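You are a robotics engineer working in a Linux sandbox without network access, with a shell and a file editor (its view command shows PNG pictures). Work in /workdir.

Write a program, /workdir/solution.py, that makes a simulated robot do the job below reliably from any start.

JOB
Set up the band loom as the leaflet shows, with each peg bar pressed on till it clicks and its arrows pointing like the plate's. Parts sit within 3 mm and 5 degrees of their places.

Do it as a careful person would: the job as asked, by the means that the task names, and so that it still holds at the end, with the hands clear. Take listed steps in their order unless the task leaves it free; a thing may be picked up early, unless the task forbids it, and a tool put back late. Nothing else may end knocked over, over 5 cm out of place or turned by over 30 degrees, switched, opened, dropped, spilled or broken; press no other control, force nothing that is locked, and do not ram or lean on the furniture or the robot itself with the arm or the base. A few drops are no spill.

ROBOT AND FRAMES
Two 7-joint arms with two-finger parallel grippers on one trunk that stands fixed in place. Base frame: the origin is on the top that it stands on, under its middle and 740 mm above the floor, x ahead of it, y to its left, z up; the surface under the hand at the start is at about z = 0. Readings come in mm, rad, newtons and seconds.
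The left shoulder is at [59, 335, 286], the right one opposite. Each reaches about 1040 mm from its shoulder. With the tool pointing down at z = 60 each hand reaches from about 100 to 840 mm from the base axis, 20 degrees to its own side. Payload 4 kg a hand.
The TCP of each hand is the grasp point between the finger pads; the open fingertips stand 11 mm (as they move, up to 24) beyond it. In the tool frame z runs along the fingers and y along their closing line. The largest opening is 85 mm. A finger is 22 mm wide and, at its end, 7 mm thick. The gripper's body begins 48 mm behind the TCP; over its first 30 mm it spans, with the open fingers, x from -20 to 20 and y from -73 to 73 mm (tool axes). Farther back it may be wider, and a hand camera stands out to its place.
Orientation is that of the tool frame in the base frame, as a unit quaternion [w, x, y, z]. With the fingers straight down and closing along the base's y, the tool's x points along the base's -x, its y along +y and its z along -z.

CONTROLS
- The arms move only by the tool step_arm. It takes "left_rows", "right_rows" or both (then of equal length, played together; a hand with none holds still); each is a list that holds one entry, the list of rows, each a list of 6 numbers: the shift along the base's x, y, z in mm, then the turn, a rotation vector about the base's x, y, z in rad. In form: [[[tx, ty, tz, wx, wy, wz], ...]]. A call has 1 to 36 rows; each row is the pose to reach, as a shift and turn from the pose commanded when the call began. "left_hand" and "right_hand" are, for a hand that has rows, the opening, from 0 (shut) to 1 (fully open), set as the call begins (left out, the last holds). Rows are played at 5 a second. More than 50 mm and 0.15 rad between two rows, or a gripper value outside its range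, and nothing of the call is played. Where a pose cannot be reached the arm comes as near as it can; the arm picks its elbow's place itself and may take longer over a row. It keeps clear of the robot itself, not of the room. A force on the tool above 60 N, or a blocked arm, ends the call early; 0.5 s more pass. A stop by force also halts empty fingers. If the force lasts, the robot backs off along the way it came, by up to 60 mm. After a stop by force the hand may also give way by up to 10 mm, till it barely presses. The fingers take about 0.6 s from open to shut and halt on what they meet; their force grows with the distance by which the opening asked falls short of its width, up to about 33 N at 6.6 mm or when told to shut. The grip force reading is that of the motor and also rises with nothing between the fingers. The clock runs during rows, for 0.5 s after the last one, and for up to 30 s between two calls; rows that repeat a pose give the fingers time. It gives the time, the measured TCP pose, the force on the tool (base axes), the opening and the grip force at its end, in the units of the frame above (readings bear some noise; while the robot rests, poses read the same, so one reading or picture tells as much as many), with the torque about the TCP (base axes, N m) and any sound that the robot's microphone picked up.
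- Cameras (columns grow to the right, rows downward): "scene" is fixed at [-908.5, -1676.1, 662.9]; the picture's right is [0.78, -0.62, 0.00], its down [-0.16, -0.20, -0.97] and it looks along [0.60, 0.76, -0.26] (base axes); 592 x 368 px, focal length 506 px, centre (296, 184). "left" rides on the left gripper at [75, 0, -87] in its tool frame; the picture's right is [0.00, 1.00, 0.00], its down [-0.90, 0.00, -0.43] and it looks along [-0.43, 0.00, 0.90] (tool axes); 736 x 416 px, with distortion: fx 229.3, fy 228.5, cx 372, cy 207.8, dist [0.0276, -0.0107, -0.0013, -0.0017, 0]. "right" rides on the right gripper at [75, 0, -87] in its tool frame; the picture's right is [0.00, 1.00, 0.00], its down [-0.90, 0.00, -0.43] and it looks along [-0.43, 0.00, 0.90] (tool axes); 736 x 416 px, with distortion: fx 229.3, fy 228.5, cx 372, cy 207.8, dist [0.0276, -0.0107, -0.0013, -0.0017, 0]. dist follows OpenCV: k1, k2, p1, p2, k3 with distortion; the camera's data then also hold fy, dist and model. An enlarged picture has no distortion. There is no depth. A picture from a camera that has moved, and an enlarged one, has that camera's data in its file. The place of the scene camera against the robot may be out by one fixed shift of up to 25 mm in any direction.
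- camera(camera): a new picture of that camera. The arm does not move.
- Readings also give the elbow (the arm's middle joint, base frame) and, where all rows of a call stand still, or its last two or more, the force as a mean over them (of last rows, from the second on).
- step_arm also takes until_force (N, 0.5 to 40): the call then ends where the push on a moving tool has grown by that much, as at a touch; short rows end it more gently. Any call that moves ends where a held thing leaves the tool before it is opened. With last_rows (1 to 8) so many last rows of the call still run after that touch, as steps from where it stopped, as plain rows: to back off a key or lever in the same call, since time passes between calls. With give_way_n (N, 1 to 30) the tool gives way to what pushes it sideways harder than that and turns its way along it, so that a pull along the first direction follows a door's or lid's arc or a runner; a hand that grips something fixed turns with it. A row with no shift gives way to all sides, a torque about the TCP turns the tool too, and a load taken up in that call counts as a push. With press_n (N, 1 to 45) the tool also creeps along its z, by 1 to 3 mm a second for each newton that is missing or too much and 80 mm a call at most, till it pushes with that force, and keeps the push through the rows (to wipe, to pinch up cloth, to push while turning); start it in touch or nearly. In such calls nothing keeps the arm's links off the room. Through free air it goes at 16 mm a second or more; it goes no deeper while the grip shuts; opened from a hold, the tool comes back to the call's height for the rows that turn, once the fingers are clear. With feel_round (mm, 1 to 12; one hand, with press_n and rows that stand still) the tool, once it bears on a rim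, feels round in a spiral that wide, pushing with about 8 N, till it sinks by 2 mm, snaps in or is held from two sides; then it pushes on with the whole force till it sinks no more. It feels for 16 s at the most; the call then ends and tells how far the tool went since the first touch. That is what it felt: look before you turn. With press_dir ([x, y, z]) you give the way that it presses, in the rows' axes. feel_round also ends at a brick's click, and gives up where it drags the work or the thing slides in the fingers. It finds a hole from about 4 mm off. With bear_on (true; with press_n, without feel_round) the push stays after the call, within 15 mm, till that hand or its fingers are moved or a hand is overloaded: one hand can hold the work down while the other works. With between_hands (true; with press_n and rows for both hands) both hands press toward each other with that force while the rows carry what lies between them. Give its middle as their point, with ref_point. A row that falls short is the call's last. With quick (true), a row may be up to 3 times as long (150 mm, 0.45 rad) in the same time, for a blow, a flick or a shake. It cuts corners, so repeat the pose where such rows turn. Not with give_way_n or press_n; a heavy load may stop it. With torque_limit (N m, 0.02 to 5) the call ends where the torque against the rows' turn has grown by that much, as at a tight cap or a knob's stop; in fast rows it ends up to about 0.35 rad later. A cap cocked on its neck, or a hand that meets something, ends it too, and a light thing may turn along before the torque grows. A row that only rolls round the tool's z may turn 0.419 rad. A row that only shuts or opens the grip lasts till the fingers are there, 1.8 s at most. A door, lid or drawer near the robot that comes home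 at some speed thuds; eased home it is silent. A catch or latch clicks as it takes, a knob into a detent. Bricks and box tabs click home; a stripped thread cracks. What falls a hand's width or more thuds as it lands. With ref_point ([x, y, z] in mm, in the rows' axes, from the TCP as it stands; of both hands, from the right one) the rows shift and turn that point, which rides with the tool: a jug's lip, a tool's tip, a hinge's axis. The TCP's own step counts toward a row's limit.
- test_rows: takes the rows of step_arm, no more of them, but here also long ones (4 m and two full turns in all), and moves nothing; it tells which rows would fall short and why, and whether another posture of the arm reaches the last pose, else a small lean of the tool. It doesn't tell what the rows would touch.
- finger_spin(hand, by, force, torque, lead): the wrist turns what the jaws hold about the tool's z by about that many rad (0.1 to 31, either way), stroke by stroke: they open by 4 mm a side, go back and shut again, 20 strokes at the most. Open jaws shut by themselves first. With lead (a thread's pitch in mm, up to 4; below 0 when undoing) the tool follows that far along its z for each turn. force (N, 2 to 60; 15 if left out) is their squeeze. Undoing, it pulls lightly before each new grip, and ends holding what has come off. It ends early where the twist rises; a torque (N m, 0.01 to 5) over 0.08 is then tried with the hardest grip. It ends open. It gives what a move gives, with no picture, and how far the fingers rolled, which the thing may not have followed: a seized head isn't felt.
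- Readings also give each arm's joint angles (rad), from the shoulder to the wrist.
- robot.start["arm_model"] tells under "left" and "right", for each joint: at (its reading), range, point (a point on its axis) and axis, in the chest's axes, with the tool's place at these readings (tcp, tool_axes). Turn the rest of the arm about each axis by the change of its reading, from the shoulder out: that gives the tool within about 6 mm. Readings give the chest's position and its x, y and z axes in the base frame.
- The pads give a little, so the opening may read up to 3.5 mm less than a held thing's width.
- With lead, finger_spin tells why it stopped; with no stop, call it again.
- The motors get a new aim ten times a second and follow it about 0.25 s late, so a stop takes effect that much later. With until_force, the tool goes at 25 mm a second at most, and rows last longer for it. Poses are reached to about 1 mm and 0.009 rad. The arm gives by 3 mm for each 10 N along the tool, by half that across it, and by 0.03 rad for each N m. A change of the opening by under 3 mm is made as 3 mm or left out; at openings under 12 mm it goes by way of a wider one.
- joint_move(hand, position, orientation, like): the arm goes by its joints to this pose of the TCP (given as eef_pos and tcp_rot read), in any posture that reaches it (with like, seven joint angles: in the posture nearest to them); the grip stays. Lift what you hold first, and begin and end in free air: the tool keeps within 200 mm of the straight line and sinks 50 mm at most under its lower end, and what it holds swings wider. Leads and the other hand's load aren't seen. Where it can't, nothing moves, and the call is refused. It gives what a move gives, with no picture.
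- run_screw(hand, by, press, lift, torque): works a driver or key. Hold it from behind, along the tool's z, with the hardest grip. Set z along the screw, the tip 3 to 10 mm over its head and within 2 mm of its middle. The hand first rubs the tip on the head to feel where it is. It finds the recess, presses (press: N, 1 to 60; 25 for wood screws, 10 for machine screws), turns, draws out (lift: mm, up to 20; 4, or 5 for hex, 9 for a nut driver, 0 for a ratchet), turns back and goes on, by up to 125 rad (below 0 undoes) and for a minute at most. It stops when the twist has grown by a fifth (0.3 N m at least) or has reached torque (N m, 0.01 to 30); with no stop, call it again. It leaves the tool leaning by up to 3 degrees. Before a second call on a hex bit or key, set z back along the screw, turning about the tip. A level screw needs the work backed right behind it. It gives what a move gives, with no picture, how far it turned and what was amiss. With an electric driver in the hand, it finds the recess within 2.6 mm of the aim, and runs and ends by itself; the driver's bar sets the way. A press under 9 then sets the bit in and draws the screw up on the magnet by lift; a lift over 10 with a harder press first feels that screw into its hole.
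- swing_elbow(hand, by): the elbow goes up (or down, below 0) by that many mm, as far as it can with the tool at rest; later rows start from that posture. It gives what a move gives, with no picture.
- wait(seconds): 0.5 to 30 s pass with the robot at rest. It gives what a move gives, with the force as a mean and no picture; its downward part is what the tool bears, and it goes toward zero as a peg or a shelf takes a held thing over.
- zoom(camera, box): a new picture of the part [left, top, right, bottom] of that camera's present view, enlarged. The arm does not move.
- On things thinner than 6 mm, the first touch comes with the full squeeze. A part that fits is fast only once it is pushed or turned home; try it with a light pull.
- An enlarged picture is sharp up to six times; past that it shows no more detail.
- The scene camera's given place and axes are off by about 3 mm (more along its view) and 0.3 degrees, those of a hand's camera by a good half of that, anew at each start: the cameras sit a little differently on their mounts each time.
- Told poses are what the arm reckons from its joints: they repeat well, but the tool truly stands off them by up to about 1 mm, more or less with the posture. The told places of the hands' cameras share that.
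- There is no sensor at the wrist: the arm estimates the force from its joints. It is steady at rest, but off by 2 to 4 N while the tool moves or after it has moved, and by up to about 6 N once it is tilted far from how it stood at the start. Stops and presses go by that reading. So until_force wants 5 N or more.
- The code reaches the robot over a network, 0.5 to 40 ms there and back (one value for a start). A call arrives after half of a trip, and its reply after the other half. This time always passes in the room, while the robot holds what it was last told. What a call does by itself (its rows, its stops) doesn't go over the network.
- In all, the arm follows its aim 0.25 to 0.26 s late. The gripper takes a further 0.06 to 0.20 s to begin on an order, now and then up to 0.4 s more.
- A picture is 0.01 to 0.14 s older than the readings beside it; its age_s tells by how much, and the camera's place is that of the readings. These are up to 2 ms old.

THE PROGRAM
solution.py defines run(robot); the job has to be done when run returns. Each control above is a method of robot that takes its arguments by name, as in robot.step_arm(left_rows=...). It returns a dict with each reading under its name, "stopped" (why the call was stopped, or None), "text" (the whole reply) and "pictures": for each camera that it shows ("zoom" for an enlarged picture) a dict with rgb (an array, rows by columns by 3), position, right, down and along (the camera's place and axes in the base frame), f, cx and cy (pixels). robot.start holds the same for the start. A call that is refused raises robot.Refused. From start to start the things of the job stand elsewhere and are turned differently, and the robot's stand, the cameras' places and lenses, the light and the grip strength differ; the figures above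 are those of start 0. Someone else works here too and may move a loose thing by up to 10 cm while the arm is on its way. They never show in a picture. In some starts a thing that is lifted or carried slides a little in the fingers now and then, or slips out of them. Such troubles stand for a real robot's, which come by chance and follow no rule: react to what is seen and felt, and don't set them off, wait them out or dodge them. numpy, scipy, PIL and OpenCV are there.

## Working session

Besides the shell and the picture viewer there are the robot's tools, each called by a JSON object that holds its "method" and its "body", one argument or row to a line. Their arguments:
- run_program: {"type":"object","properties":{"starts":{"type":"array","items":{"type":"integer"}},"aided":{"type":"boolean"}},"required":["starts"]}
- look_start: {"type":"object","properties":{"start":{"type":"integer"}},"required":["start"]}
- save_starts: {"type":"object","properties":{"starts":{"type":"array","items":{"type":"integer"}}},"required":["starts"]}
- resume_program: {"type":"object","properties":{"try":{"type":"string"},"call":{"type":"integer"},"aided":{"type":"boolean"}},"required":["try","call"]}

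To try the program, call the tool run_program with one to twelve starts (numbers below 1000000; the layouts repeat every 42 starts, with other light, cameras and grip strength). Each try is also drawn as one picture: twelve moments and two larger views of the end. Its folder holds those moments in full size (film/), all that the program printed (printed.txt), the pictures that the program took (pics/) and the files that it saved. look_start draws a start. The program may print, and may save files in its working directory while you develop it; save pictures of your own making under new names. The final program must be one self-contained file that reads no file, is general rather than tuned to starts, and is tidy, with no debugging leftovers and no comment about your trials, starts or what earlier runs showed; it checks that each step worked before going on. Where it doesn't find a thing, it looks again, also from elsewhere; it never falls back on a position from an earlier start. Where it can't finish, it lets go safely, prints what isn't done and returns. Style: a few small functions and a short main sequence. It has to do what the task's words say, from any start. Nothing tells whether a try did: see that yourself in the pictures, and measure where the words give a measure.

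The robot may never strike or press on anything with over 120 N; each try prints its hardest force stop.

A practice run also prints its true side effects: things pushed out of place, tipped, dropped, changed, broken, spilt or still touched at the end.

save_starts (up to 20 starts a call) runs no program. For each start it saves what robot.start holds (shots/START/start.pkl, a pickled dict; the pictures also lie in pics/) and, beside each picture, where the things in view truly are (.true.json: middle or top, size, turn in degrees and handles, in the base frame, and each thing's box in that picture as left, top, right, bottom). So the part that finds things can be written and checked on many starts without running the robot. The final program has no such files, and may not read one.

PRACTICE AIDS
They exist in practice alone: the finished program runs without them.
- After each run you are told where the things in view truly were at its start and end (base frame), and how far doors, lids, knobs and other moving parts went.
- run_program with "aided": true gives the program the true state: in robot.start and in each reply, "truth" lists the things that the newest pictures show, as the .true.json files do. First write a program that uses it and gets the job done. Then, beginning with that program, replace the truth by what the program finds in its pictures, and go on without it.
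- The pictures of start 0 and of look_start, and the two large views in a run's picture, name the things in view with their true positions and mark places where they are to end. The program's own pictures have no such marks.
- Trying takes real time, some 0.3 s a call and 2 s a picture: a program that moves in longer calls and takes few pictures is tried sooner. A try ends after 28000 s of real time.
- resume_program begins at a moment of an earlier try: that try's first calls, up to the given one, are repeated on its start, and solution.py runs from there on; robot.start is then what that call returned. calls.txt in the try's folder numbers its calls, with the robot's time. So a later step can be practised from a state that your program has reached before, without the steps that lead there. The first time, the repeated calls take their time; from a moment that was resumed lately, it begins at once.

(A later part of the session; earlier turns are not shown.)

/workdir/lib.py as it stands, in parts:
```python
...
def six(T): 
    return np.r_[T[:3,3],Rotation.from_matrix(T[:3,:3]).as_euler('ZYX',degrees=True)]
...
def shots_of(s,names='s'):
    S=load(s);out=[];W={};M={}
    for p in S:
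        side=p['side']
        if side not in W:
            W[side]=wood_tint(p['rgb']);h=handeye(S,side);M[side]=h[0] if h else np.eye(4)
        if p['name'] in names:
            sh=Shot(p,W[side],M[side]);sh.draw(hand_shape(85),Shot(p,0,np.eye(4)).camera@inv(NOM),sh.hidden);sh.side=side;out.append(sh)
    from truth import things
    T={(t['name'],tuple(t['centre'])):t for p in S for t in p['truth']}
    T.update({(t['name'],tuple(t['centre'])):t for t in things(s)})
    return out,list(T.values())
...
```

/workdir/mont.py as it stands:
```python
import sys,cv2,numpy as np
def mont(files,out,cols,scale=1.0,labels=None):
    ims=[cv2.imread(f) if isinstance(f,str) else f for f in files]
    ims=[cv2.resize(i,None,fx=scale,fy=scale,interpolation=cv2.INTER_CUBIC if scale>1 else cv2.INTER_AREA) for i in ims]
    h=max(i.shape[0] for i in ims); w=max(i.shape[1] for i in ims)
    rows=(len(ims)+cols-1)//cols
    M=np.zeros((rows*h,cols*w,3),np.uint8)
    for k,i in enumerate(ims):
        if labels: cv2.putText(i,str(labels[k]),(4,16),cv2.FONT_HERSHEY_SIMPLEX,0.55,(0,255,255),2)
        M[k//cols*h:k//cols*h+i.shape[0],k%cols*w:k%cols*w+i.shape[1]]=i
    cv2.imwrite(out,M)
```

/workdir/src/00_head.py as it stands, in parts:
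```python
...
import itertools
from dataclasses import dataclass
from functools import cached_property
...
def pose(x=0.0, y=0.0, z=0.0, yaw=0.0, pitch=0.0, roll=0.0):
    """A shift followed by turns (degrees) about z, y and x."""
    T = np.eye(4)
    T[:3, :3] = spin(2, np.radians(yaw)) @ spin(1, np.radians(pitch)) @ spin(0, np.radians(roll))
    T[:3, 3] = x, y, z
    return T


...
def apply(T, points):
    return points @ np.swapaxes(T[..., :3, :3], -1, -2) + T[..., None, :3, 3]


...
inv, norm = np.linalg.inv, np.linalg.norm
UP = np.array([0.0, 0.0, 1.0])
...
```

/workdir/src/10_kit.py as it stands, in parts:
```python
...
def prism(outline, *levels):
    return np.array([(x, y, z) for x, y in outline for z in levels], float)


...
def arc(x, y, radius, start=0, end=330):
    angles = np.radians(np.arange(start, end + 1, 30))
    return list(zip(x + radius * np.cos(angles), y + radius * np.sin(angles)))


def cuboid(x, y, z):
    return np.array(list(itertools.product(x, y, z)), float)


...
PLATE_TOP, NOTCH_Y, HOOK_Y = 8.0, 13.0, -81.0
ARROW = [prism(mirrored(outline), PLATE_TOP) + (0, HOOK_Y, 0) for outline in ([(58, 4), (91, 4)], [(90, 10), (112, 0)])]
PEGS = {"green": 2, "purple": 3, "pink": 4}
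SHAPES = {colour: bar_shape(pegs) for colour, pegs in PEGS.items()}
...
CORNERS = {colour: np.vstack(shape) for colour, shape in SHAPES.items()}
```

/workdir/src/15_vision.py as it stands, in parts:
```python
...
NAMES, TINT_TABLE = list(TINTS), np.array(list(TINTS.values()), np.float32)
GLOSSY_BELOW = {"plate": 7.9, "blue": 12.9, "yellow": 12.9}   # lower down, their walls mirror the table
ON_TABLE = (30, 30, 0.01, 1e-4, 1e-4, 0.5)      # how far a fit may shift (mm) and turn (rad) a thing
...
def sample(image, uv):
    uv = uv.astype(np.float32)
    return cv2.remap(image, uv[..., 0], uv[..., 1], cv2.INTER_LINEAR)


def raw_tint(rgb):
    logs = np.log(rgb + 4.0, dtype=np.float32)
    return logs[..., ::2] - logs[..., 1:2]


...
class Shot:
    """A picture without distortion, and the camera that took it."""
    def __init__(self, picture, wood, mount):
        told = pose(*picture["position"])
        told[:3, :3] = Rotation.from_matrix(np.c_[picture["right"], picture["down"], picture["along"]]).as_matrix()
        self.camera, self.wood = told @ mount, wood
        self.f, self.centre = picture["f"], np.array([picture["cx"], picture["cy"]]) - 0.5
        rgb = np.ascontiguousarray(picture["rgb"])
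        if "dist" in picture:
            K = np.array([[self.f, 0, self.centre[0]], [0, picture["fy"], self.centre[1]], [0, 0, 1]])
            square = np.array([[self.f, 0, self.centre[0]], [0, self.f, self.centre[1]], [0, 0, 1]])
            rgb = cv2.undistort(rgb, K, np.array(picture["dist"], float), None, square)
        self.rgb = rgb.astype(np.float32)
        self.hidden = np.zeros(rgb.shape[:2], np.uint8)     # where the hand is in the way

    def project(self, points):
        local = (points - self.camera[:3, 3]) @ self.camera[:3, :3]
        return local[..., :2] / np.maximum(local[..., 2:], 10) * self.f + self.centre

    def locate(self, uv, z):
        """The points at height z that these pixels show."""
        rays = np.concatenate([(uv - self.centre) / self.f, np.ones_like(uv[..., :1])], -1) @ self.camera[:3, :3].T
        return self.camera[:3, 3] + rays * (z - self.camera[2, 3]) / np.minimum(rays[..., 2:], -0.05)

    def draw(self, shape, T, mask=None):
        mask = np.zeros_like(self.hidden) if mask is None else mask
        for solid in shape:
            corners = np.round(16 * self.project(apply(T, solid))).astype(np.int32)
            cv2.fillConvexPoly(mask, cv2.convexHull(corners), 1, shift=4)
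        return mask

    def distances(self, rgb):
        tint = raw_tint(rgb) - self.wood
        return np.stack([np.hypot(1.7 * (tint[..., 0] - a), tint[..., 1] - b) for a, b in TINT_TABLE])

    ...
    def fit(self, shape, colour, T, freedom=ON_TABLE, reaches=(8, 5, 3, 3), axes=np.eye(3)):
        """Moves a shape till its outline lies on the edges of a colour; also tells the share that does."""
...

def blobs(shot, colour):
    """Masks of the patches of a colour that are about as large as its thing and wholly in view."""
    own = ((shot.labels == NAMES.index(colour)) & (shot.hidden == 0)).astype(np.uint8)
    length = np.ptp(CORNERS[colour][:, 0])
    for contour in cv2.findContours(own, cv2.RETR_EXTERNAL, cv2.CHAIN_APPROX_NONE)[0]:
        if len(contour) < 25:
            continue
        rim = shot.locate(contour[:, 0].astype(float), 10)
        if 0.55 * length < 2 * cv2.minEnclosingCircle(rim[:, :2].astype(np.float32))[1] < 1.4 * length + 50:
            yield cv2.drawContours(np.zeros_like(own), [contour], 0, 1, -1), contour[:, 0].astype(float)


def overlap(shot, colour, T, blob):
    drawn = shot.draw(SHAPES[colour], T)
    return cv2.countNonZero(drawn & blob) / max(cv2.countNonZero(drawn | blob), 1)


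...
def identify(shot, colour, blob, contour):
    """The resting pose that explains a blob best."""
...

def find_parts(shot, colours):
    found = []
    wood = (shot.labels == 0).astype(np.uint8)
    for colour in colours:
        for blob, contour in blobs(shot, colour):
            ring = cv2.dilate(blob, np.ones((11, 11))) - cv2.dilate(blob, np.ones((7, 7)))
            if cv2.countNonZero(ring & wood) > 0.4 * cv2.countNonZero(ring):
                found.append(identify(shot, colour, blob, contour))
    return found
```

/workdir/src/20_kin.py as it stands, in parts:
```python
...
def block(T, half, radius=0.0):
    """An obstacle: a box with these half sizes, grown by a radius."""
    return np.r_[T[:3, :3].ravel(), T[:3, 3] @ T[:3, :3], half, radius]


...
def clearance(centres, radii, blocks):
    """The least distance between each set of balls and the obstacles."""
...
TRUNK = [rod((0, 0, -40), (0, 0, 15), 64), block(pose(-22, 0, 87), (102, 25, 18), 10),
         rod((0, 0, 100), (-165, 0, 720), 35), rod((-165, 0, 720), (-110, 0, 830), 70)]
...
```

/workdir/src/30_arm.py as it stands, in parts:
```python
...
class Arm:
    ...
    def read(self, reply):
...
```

```bash
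cd /workdir
python3 - <<'E'
s=open('src/15_vision.py').read()
a=s.index('def blobs');b=s.index('def overlap')
s=s[:a]+'''def blobs(shot, colour):
    """Masks and contours of the patches of a colour that are about as large as its thing."""
    own = ((shot.labels == NAMES.index(colour)) & (shot.hidden == 0)).astype(np.uint8)
    length = np.ptp(CORNERS[colour][:, 0])
    for contour in cv2.findContours(own, cv2.RETR_EXTERNAL, cv2.CHAIN_APPROX_NONE)[0]:
        rim = shot.locate(contour[:, 0].astype(float), 10)[:, :2].astype(np.float32)
        if len(rim) > 20 and 0.5 * length < 2 * cv2.minEnclosingCircle(rim)[1] < 1.4 * length + 50:
            blob = cv2.drawContours(np.zeros_like(own), [contour], 0, 1, -1)
            ring = cv2.dilate(blob, np.ones((11, 11))) > cv2.dilate(blob, np.ones((7, 7)))
            if own[blob > 0].mean() > 0.4 and np.mean(shot.labels[ring] == WOOD) > 0.3:
                yield blob, contour[:, 0].astype(float)


'''+s[b:]
a=s.index('def find_parts')
s=s[:a]+'''def find_parts(shot):
    """The parts that lie on the table, wholly in view."""
    border = cv2.dilate(shot.hidden, np.ones((5, 5)))
    found = [identify(shot, colour, blob, contour) for colour in STOCK for blob, contour in blobs(shot, colour)
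             if not (blob & border).any()]
    return [part for part in found if part.score > 0.75]
'''
s=s.replace("GLOSSY_BELOW =","WOOD, PAPER, PLATE = 0, 1, 2\nGLOSSY_BELOW =")
s=s.replace('''        self.hidden = np.zeros(rgb.shape[:2], np.uint8)     # where the hand is in the way
''','''        self.hidden = np.pad(rgb[1:-1, 1:-1].max(2) == 0, 1, constant_values=True).astype(np.uint8)
''')
open('src/15_vision.py','w').write(s)
s=open('src/10_kit.py').read()
s+='''

def slot_rows(*rows):
    """The colour and place on the plate of each bar in these (y, colours) rows."""
    slots = []
    for y, colours in rows:
        lengths = np.array([20 * PEGS[colour] for colour in colours])
        middles = lengths.cumsum() - lengths / 2 - lengths.sum() / 2
        slots += [Slot(colour, pose(x, y, PLATE_TOP)) for colour, x in zip(colours, middles)]
    return slots


@dataclass(eq=False)
class Slot:
    colour: str
    place: np.ndarray       # in the plate's frame


OUTER, INNER, MIDDLE = ("green", "pink", "green"), ("purple",) * 3, ("pink", "green", "pink")
LEAFLET = [slot_rows((77, OUTER), (45, INNER), (13, MIDDLE)),
           slot_rows((-19, INNER), (-51, OUTER)),
           [Slot("orange", pose(-53, HOOK_Y, 11)), Slot("blue", pose(146.6, NOTCH_Y, yaw=180)),
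            Slot("yellow", pose(-146.6, NOTCH_Y))]]
STOCK = Counter(slot.colour for step in LEAFLET for slot in step)
'''
open('src/10_kit.py','w').write(s)
s=open('src/00_head.py').read()
s=s.replace("from dataclasses","from collections import Counter\nfrom dataclasses")
open('src/00_head.py','w').write(s)
E
cat > src/25_room.py <<'E'

# ---------------------------------------------------------------- the room, from wide pictures

CELL = 5
GRID = np.stack(np.meshgrid(np.arange(-100.0, 1000, CELL), np.arange(-1100.0, 1100, CELL), 0, indexing="ij"), -1)[:, :, 0]


def from_above(shot, z=0):
    """A picture's colours and labels (-1 where unseen) on the level grid at height z."""
    uv = shot.project(GRID + z * UP)
    rgb = sample(shot.rgb, uv)
    return rgb, np.where(sample(1 - shot.hidden, uv) > 0, shot.distances(rgb).argmin(0), -1)


def morph(mask, operation, rows, columns):
    return cv2.morphologyEx(mask.astype(np.uint8), operation, np.ones((rows, columns), np.uint8)) > 0


def patches(mask):
    """The grid points of each connected patch."""
    count, index = cv2.connectedComponents(mask.astype(np.uint8))
    return [GRID[index == k][:, :2].astype(np.float32) for k in range(1, count)]


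def find_wall(shots, axis):
    """Where the table ends along x or y: at the farthest long dark line with paler paint behind it."""
    junction = np.zeros(GRID.shape[:2], bool)
    for shot in shots:
        rgb, labels = from_above(shot)
        blue, light = raw_tint(rgb)[..., 1] - shot.wood[1], np.log(rgb[..., 1] + 4)
        blue_before, blue_behind, light_before, light_behind, label_before, label_behind = (
            np.roll(image, cells, axis) for image in (blue, light, labels) for cells in (4, -3))
        junction |= ((label_before == WOOD) & (label_behind >= 0) & (blue_behind - blue_before > 0.06)
                     & ((light_before + light_behind) / 2 - light > 0.12))
    length = morph(junction, cv2.MORPH_DILATE, 2 - axis, 1 + axis).sum(1 - axis) * CELL
    places = GRID[:, 0, 0] if axis == 0 else GRID[0, :, 1]
    long = places[(length >= min(300, 0.8 * length[places > 400].max())) & (places > 400)]
    return long[-1] - CELL


def find_leaflets(shots, back_wall):
    """Obstacles for the leaflets, which lean back from a long white edge on the table."""
    front = np.zeros(GRID.shape[:2], bool)
    for shot in shots:
        labels = from_above(shot)[1]
        covered = sum(np.roll(labels != WOOD, -cells, 0) for cells in range(16)) >= 14
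        front |= (labels == PAPER) & (np.roll(labels, -1, 0) == PAPER) & (np.roll(labels, 1, 0) == WOOD) & covered
    front = morph(morph(front & (GRID[..., 0] > 300), cv2.MORPH_DILATE, 3, 1), cv2.MORPH_OPEN, 1, 15)
    leaflets = []
    for edge in patches(morph(front, cv2.MORPH_CLOSE, 1, 21)):
        slope, x = np.polyfit(edge[:, 1], edge[:, 0], 1)
        left = edge[:, 1].max()
        right = min(edge[:, 1].min(), left - 420)
        y = (left + right) / 2
        if edge[:, 0].mean() < back_wall - 60 and np.ptp(edge[:, 1]) > 100:
            sheet = pose(x + slope * y - CELL / 2, y, yaw=-np.degrees(np.arctan(slope)), pitch=30)
            leaflets.append(block(sheet @ pose(100, 0, 135), (100, (left - right) / 2 + 8, 185)))
    return leaflets


def find_plate(shots):
    """The pose of the plate, or None."""
    views = np.array([from_above(shot, PLATE_TOP)[1] for shot in shots])
    best, most = None, 0.5
    for points in patches((views == PLATE).any(0) & ~(views == WOOD).any(0)):
        (x, y), size, yaw = cv2.minAreaRect(points)
        if np.abs(np.sort(size) - (190, 248)).max() > 30:
            continue
        ends = [pose(x, y, yaw=yaw + turn + 90 * (size[0] < size[1])) for turn in (0, 180)]
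        arrow = max(ends, key=lambda T: sum(np.sum(shot.labels[shot.draw(ARROW, T) > shot.hidden] == PAPER) for shot in shots))
        for shot in shots:
            T, agreed = shot.fit(SHAPES["plate"], "plate", arrow)
            agreed *= np.mean(sample(1 - shot.hidden, shot.project(apply(T, CORNERS["plate"]))[None])) ** 0.5
            if agreed > most:
                best, most = T, agreed
    return best


def find_clutter(shots, known):
    """Obstacles for whatever else stands on the table, besides the known obstacles."""
    clutter = np.zeros(GRID.shape[:2], bool)
    for z in (0, 30):
        seen, bare = np.zeros_like(clutter), np.zeros_like(clutter)
        for shot in shots:
            rgb, labels = from_above(shot, z)
            grey = rgb[..., 1].astype(np.uint8)
            near = (labels >= 0) & (norm(GRID - shot.camera[:3, 3], axis=2) < 620)
            seen |= near
            bare |= near & (labels == WOOD) & (grey > 0.75 * cv2.medianBlur(grey, 15))
        clutter |= seen & ~bare
    clutter[clutter] = clearance(GRID[clutter][:, None] + 10 * UP, 0, known) > 30
    blocks = []
    for points in patches(morph(clutter, cv2.MORPH_CLOSE, 7, 7)):
        if len(points) >= 12:
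            low, high = points.min(0), points.max(0)
            blocks.append(block(pose(*(low + high) / 2), (*(high - low) / 2, 55), 5))
    return blocks
E
cat >> src/20_kin.py <<'E'
COLUMNS = [prism(arc(60, y, 52), 0, 330) for y in (330, -330)] + [prism(arc(0, 0, 58), 0, 50), cuboid((-125, 85), (-30, 30), (60, 110))]


def part_blocks(colour, T):
    """A part as obstacles: its body, and its pegs, dovetail or shaft."""
    shape = SHAPES[colour]
    rest = np.vstack(shape[1:]) if shape[1:] else cuboid((45, 99), (-2, 8), (4, 9))
    return [block(T @ pose(*(solid.min(0) + solid.max(0)) / 2), np.ptp(solid, axis=0) / 2) for solid in (shape[0], rest)]


def plate_blocks(T):
    """The plate as obstacles: its slab, and the hook's cradles."""
    cradles = [block(T @ pose(x, HOOK_Y, 11), (half, 12, 11)) for x, half in ((-94, 10), (-18, 3))]
    return [block(T @ pose(z=PLATE_TOP / 2), (124, 95, PLATE_TOP / 2))] + cradles
E
sed -i 's/sh.side=side;out.append(sh)/sh.draw(COLUMNS,np.eye(4),sh.hidden);sh.side=side;out.append(sh)/' lib.py
cat >> lib.py <<'E'
def drawmap(shots,blocks,k=2):
    V=[from_above(sh) for sh in shots];d=np.array([np.where(l<0,1e9,norm(GRID-sh.camera[:3,3],axis=-1)) for (r,l),sh in zip(V,shots)])
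    im=np.take_along_axis(np.array([r for r,l in V]),d.argmin(0)[None,...,None],0)[0];im[d.min(0)>1e8]=0
    im=cv2.resize(im.astype(np.uint8)[::-1,::-1,::-1],None,fx=k,fy=k).copy()
    for b in blocks:
        R=b[:9].reshape(3,3);P=(cuboid(*[(-h,h) for h in b[12:15]+b[15]])+b[9:12])@R.T
        if abs(R[2,2])<.99 and b[15]==0:P=(cuboid((-b[12],),(-b[13],b[13]),(-135,b[14]))+b[9:12])@R.T
        uv=np.c_[(GRID[0,-1,1]-P[:,1])/CELL+.5,(GRID[-1,0,0]-P[:,0])/CELL+.5]*k-.5
        cv2.polylines(im,[cv2.convexHull(np.round(uv).astype(np.int32))],True,(0,255,0),1)
    return im[60:,60:-80]
E
cat > t.py <<'E'
from lib import *
ims=[]
for s in (5,8,12,17,20,21):
    shots,T=shots_of(s);t0=time.time()
    wx,wy=find_wall(shots,0),find_wall(shots,1);Lf=find_leaflets(shots,wx);P=find_plate(shots)
    parts=[identify(sh,c,b,k) for sh in shots for c in STOCK for b,k in blobs(sh,c)];parts=[p for p in parts if p.score>.7]
    walls=[block(pose(wx+500),(500,3000,2000)),block(pose(0,wy+500),(3000,500,2000)),block(pose(-550),(500,3000,20))]
    known=walls+Lf+plate_blocks(P)+[b for p in parts for b in part_blocks(p.colour,p.pose)]+TRUNK
    C=find_clutter(shots,known)
    print(s,wx,wy,len(Lf),six(P)[:4],[ (t['centre'],t['yaw']) for t in T if 'plate' in t['name']],len(C),round(time.time()-t0,1))
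    ims.append(drawmap(shots,walls+Lf+plate_blocks(P)+C))
mont(ims,'v/a.png',2,labels=[5,8,12,17,20,21])
E
python3 t.py
```

```text
5 755.0 560.0 2 [375.94  -0.87   0.   -90.03] [([375.0, 0.0, 11.0], -90.0)] 8 1.9
8 710.0 655.0 2 [325.08  98.79  -0.   -89.97] [([325.0, 100.0, 11.0], -90.0)] 6 2.0
12 705.0 860.0 2 [333.36 289.4   -0.   -90.42] [([333.0, 290.0, 11.0], -91.0)] 7 2.4
17 705.0 860.0 2 [320.92 277.19  -0.   179.9 ] [([320.0, 277.0, 11.0], 180.0)] 6 2.2
20 755.0 505.0 2 [387.28 -53.46   0.   -92.18] [([388.0, -55.0, 11.0], -92.0)] 4 1.8
21 760.0 505.0 2 [348.33 -88.66   0.    89.78] [([348.0, -89.0, 11.0], 90.0)] 4 1.8
```

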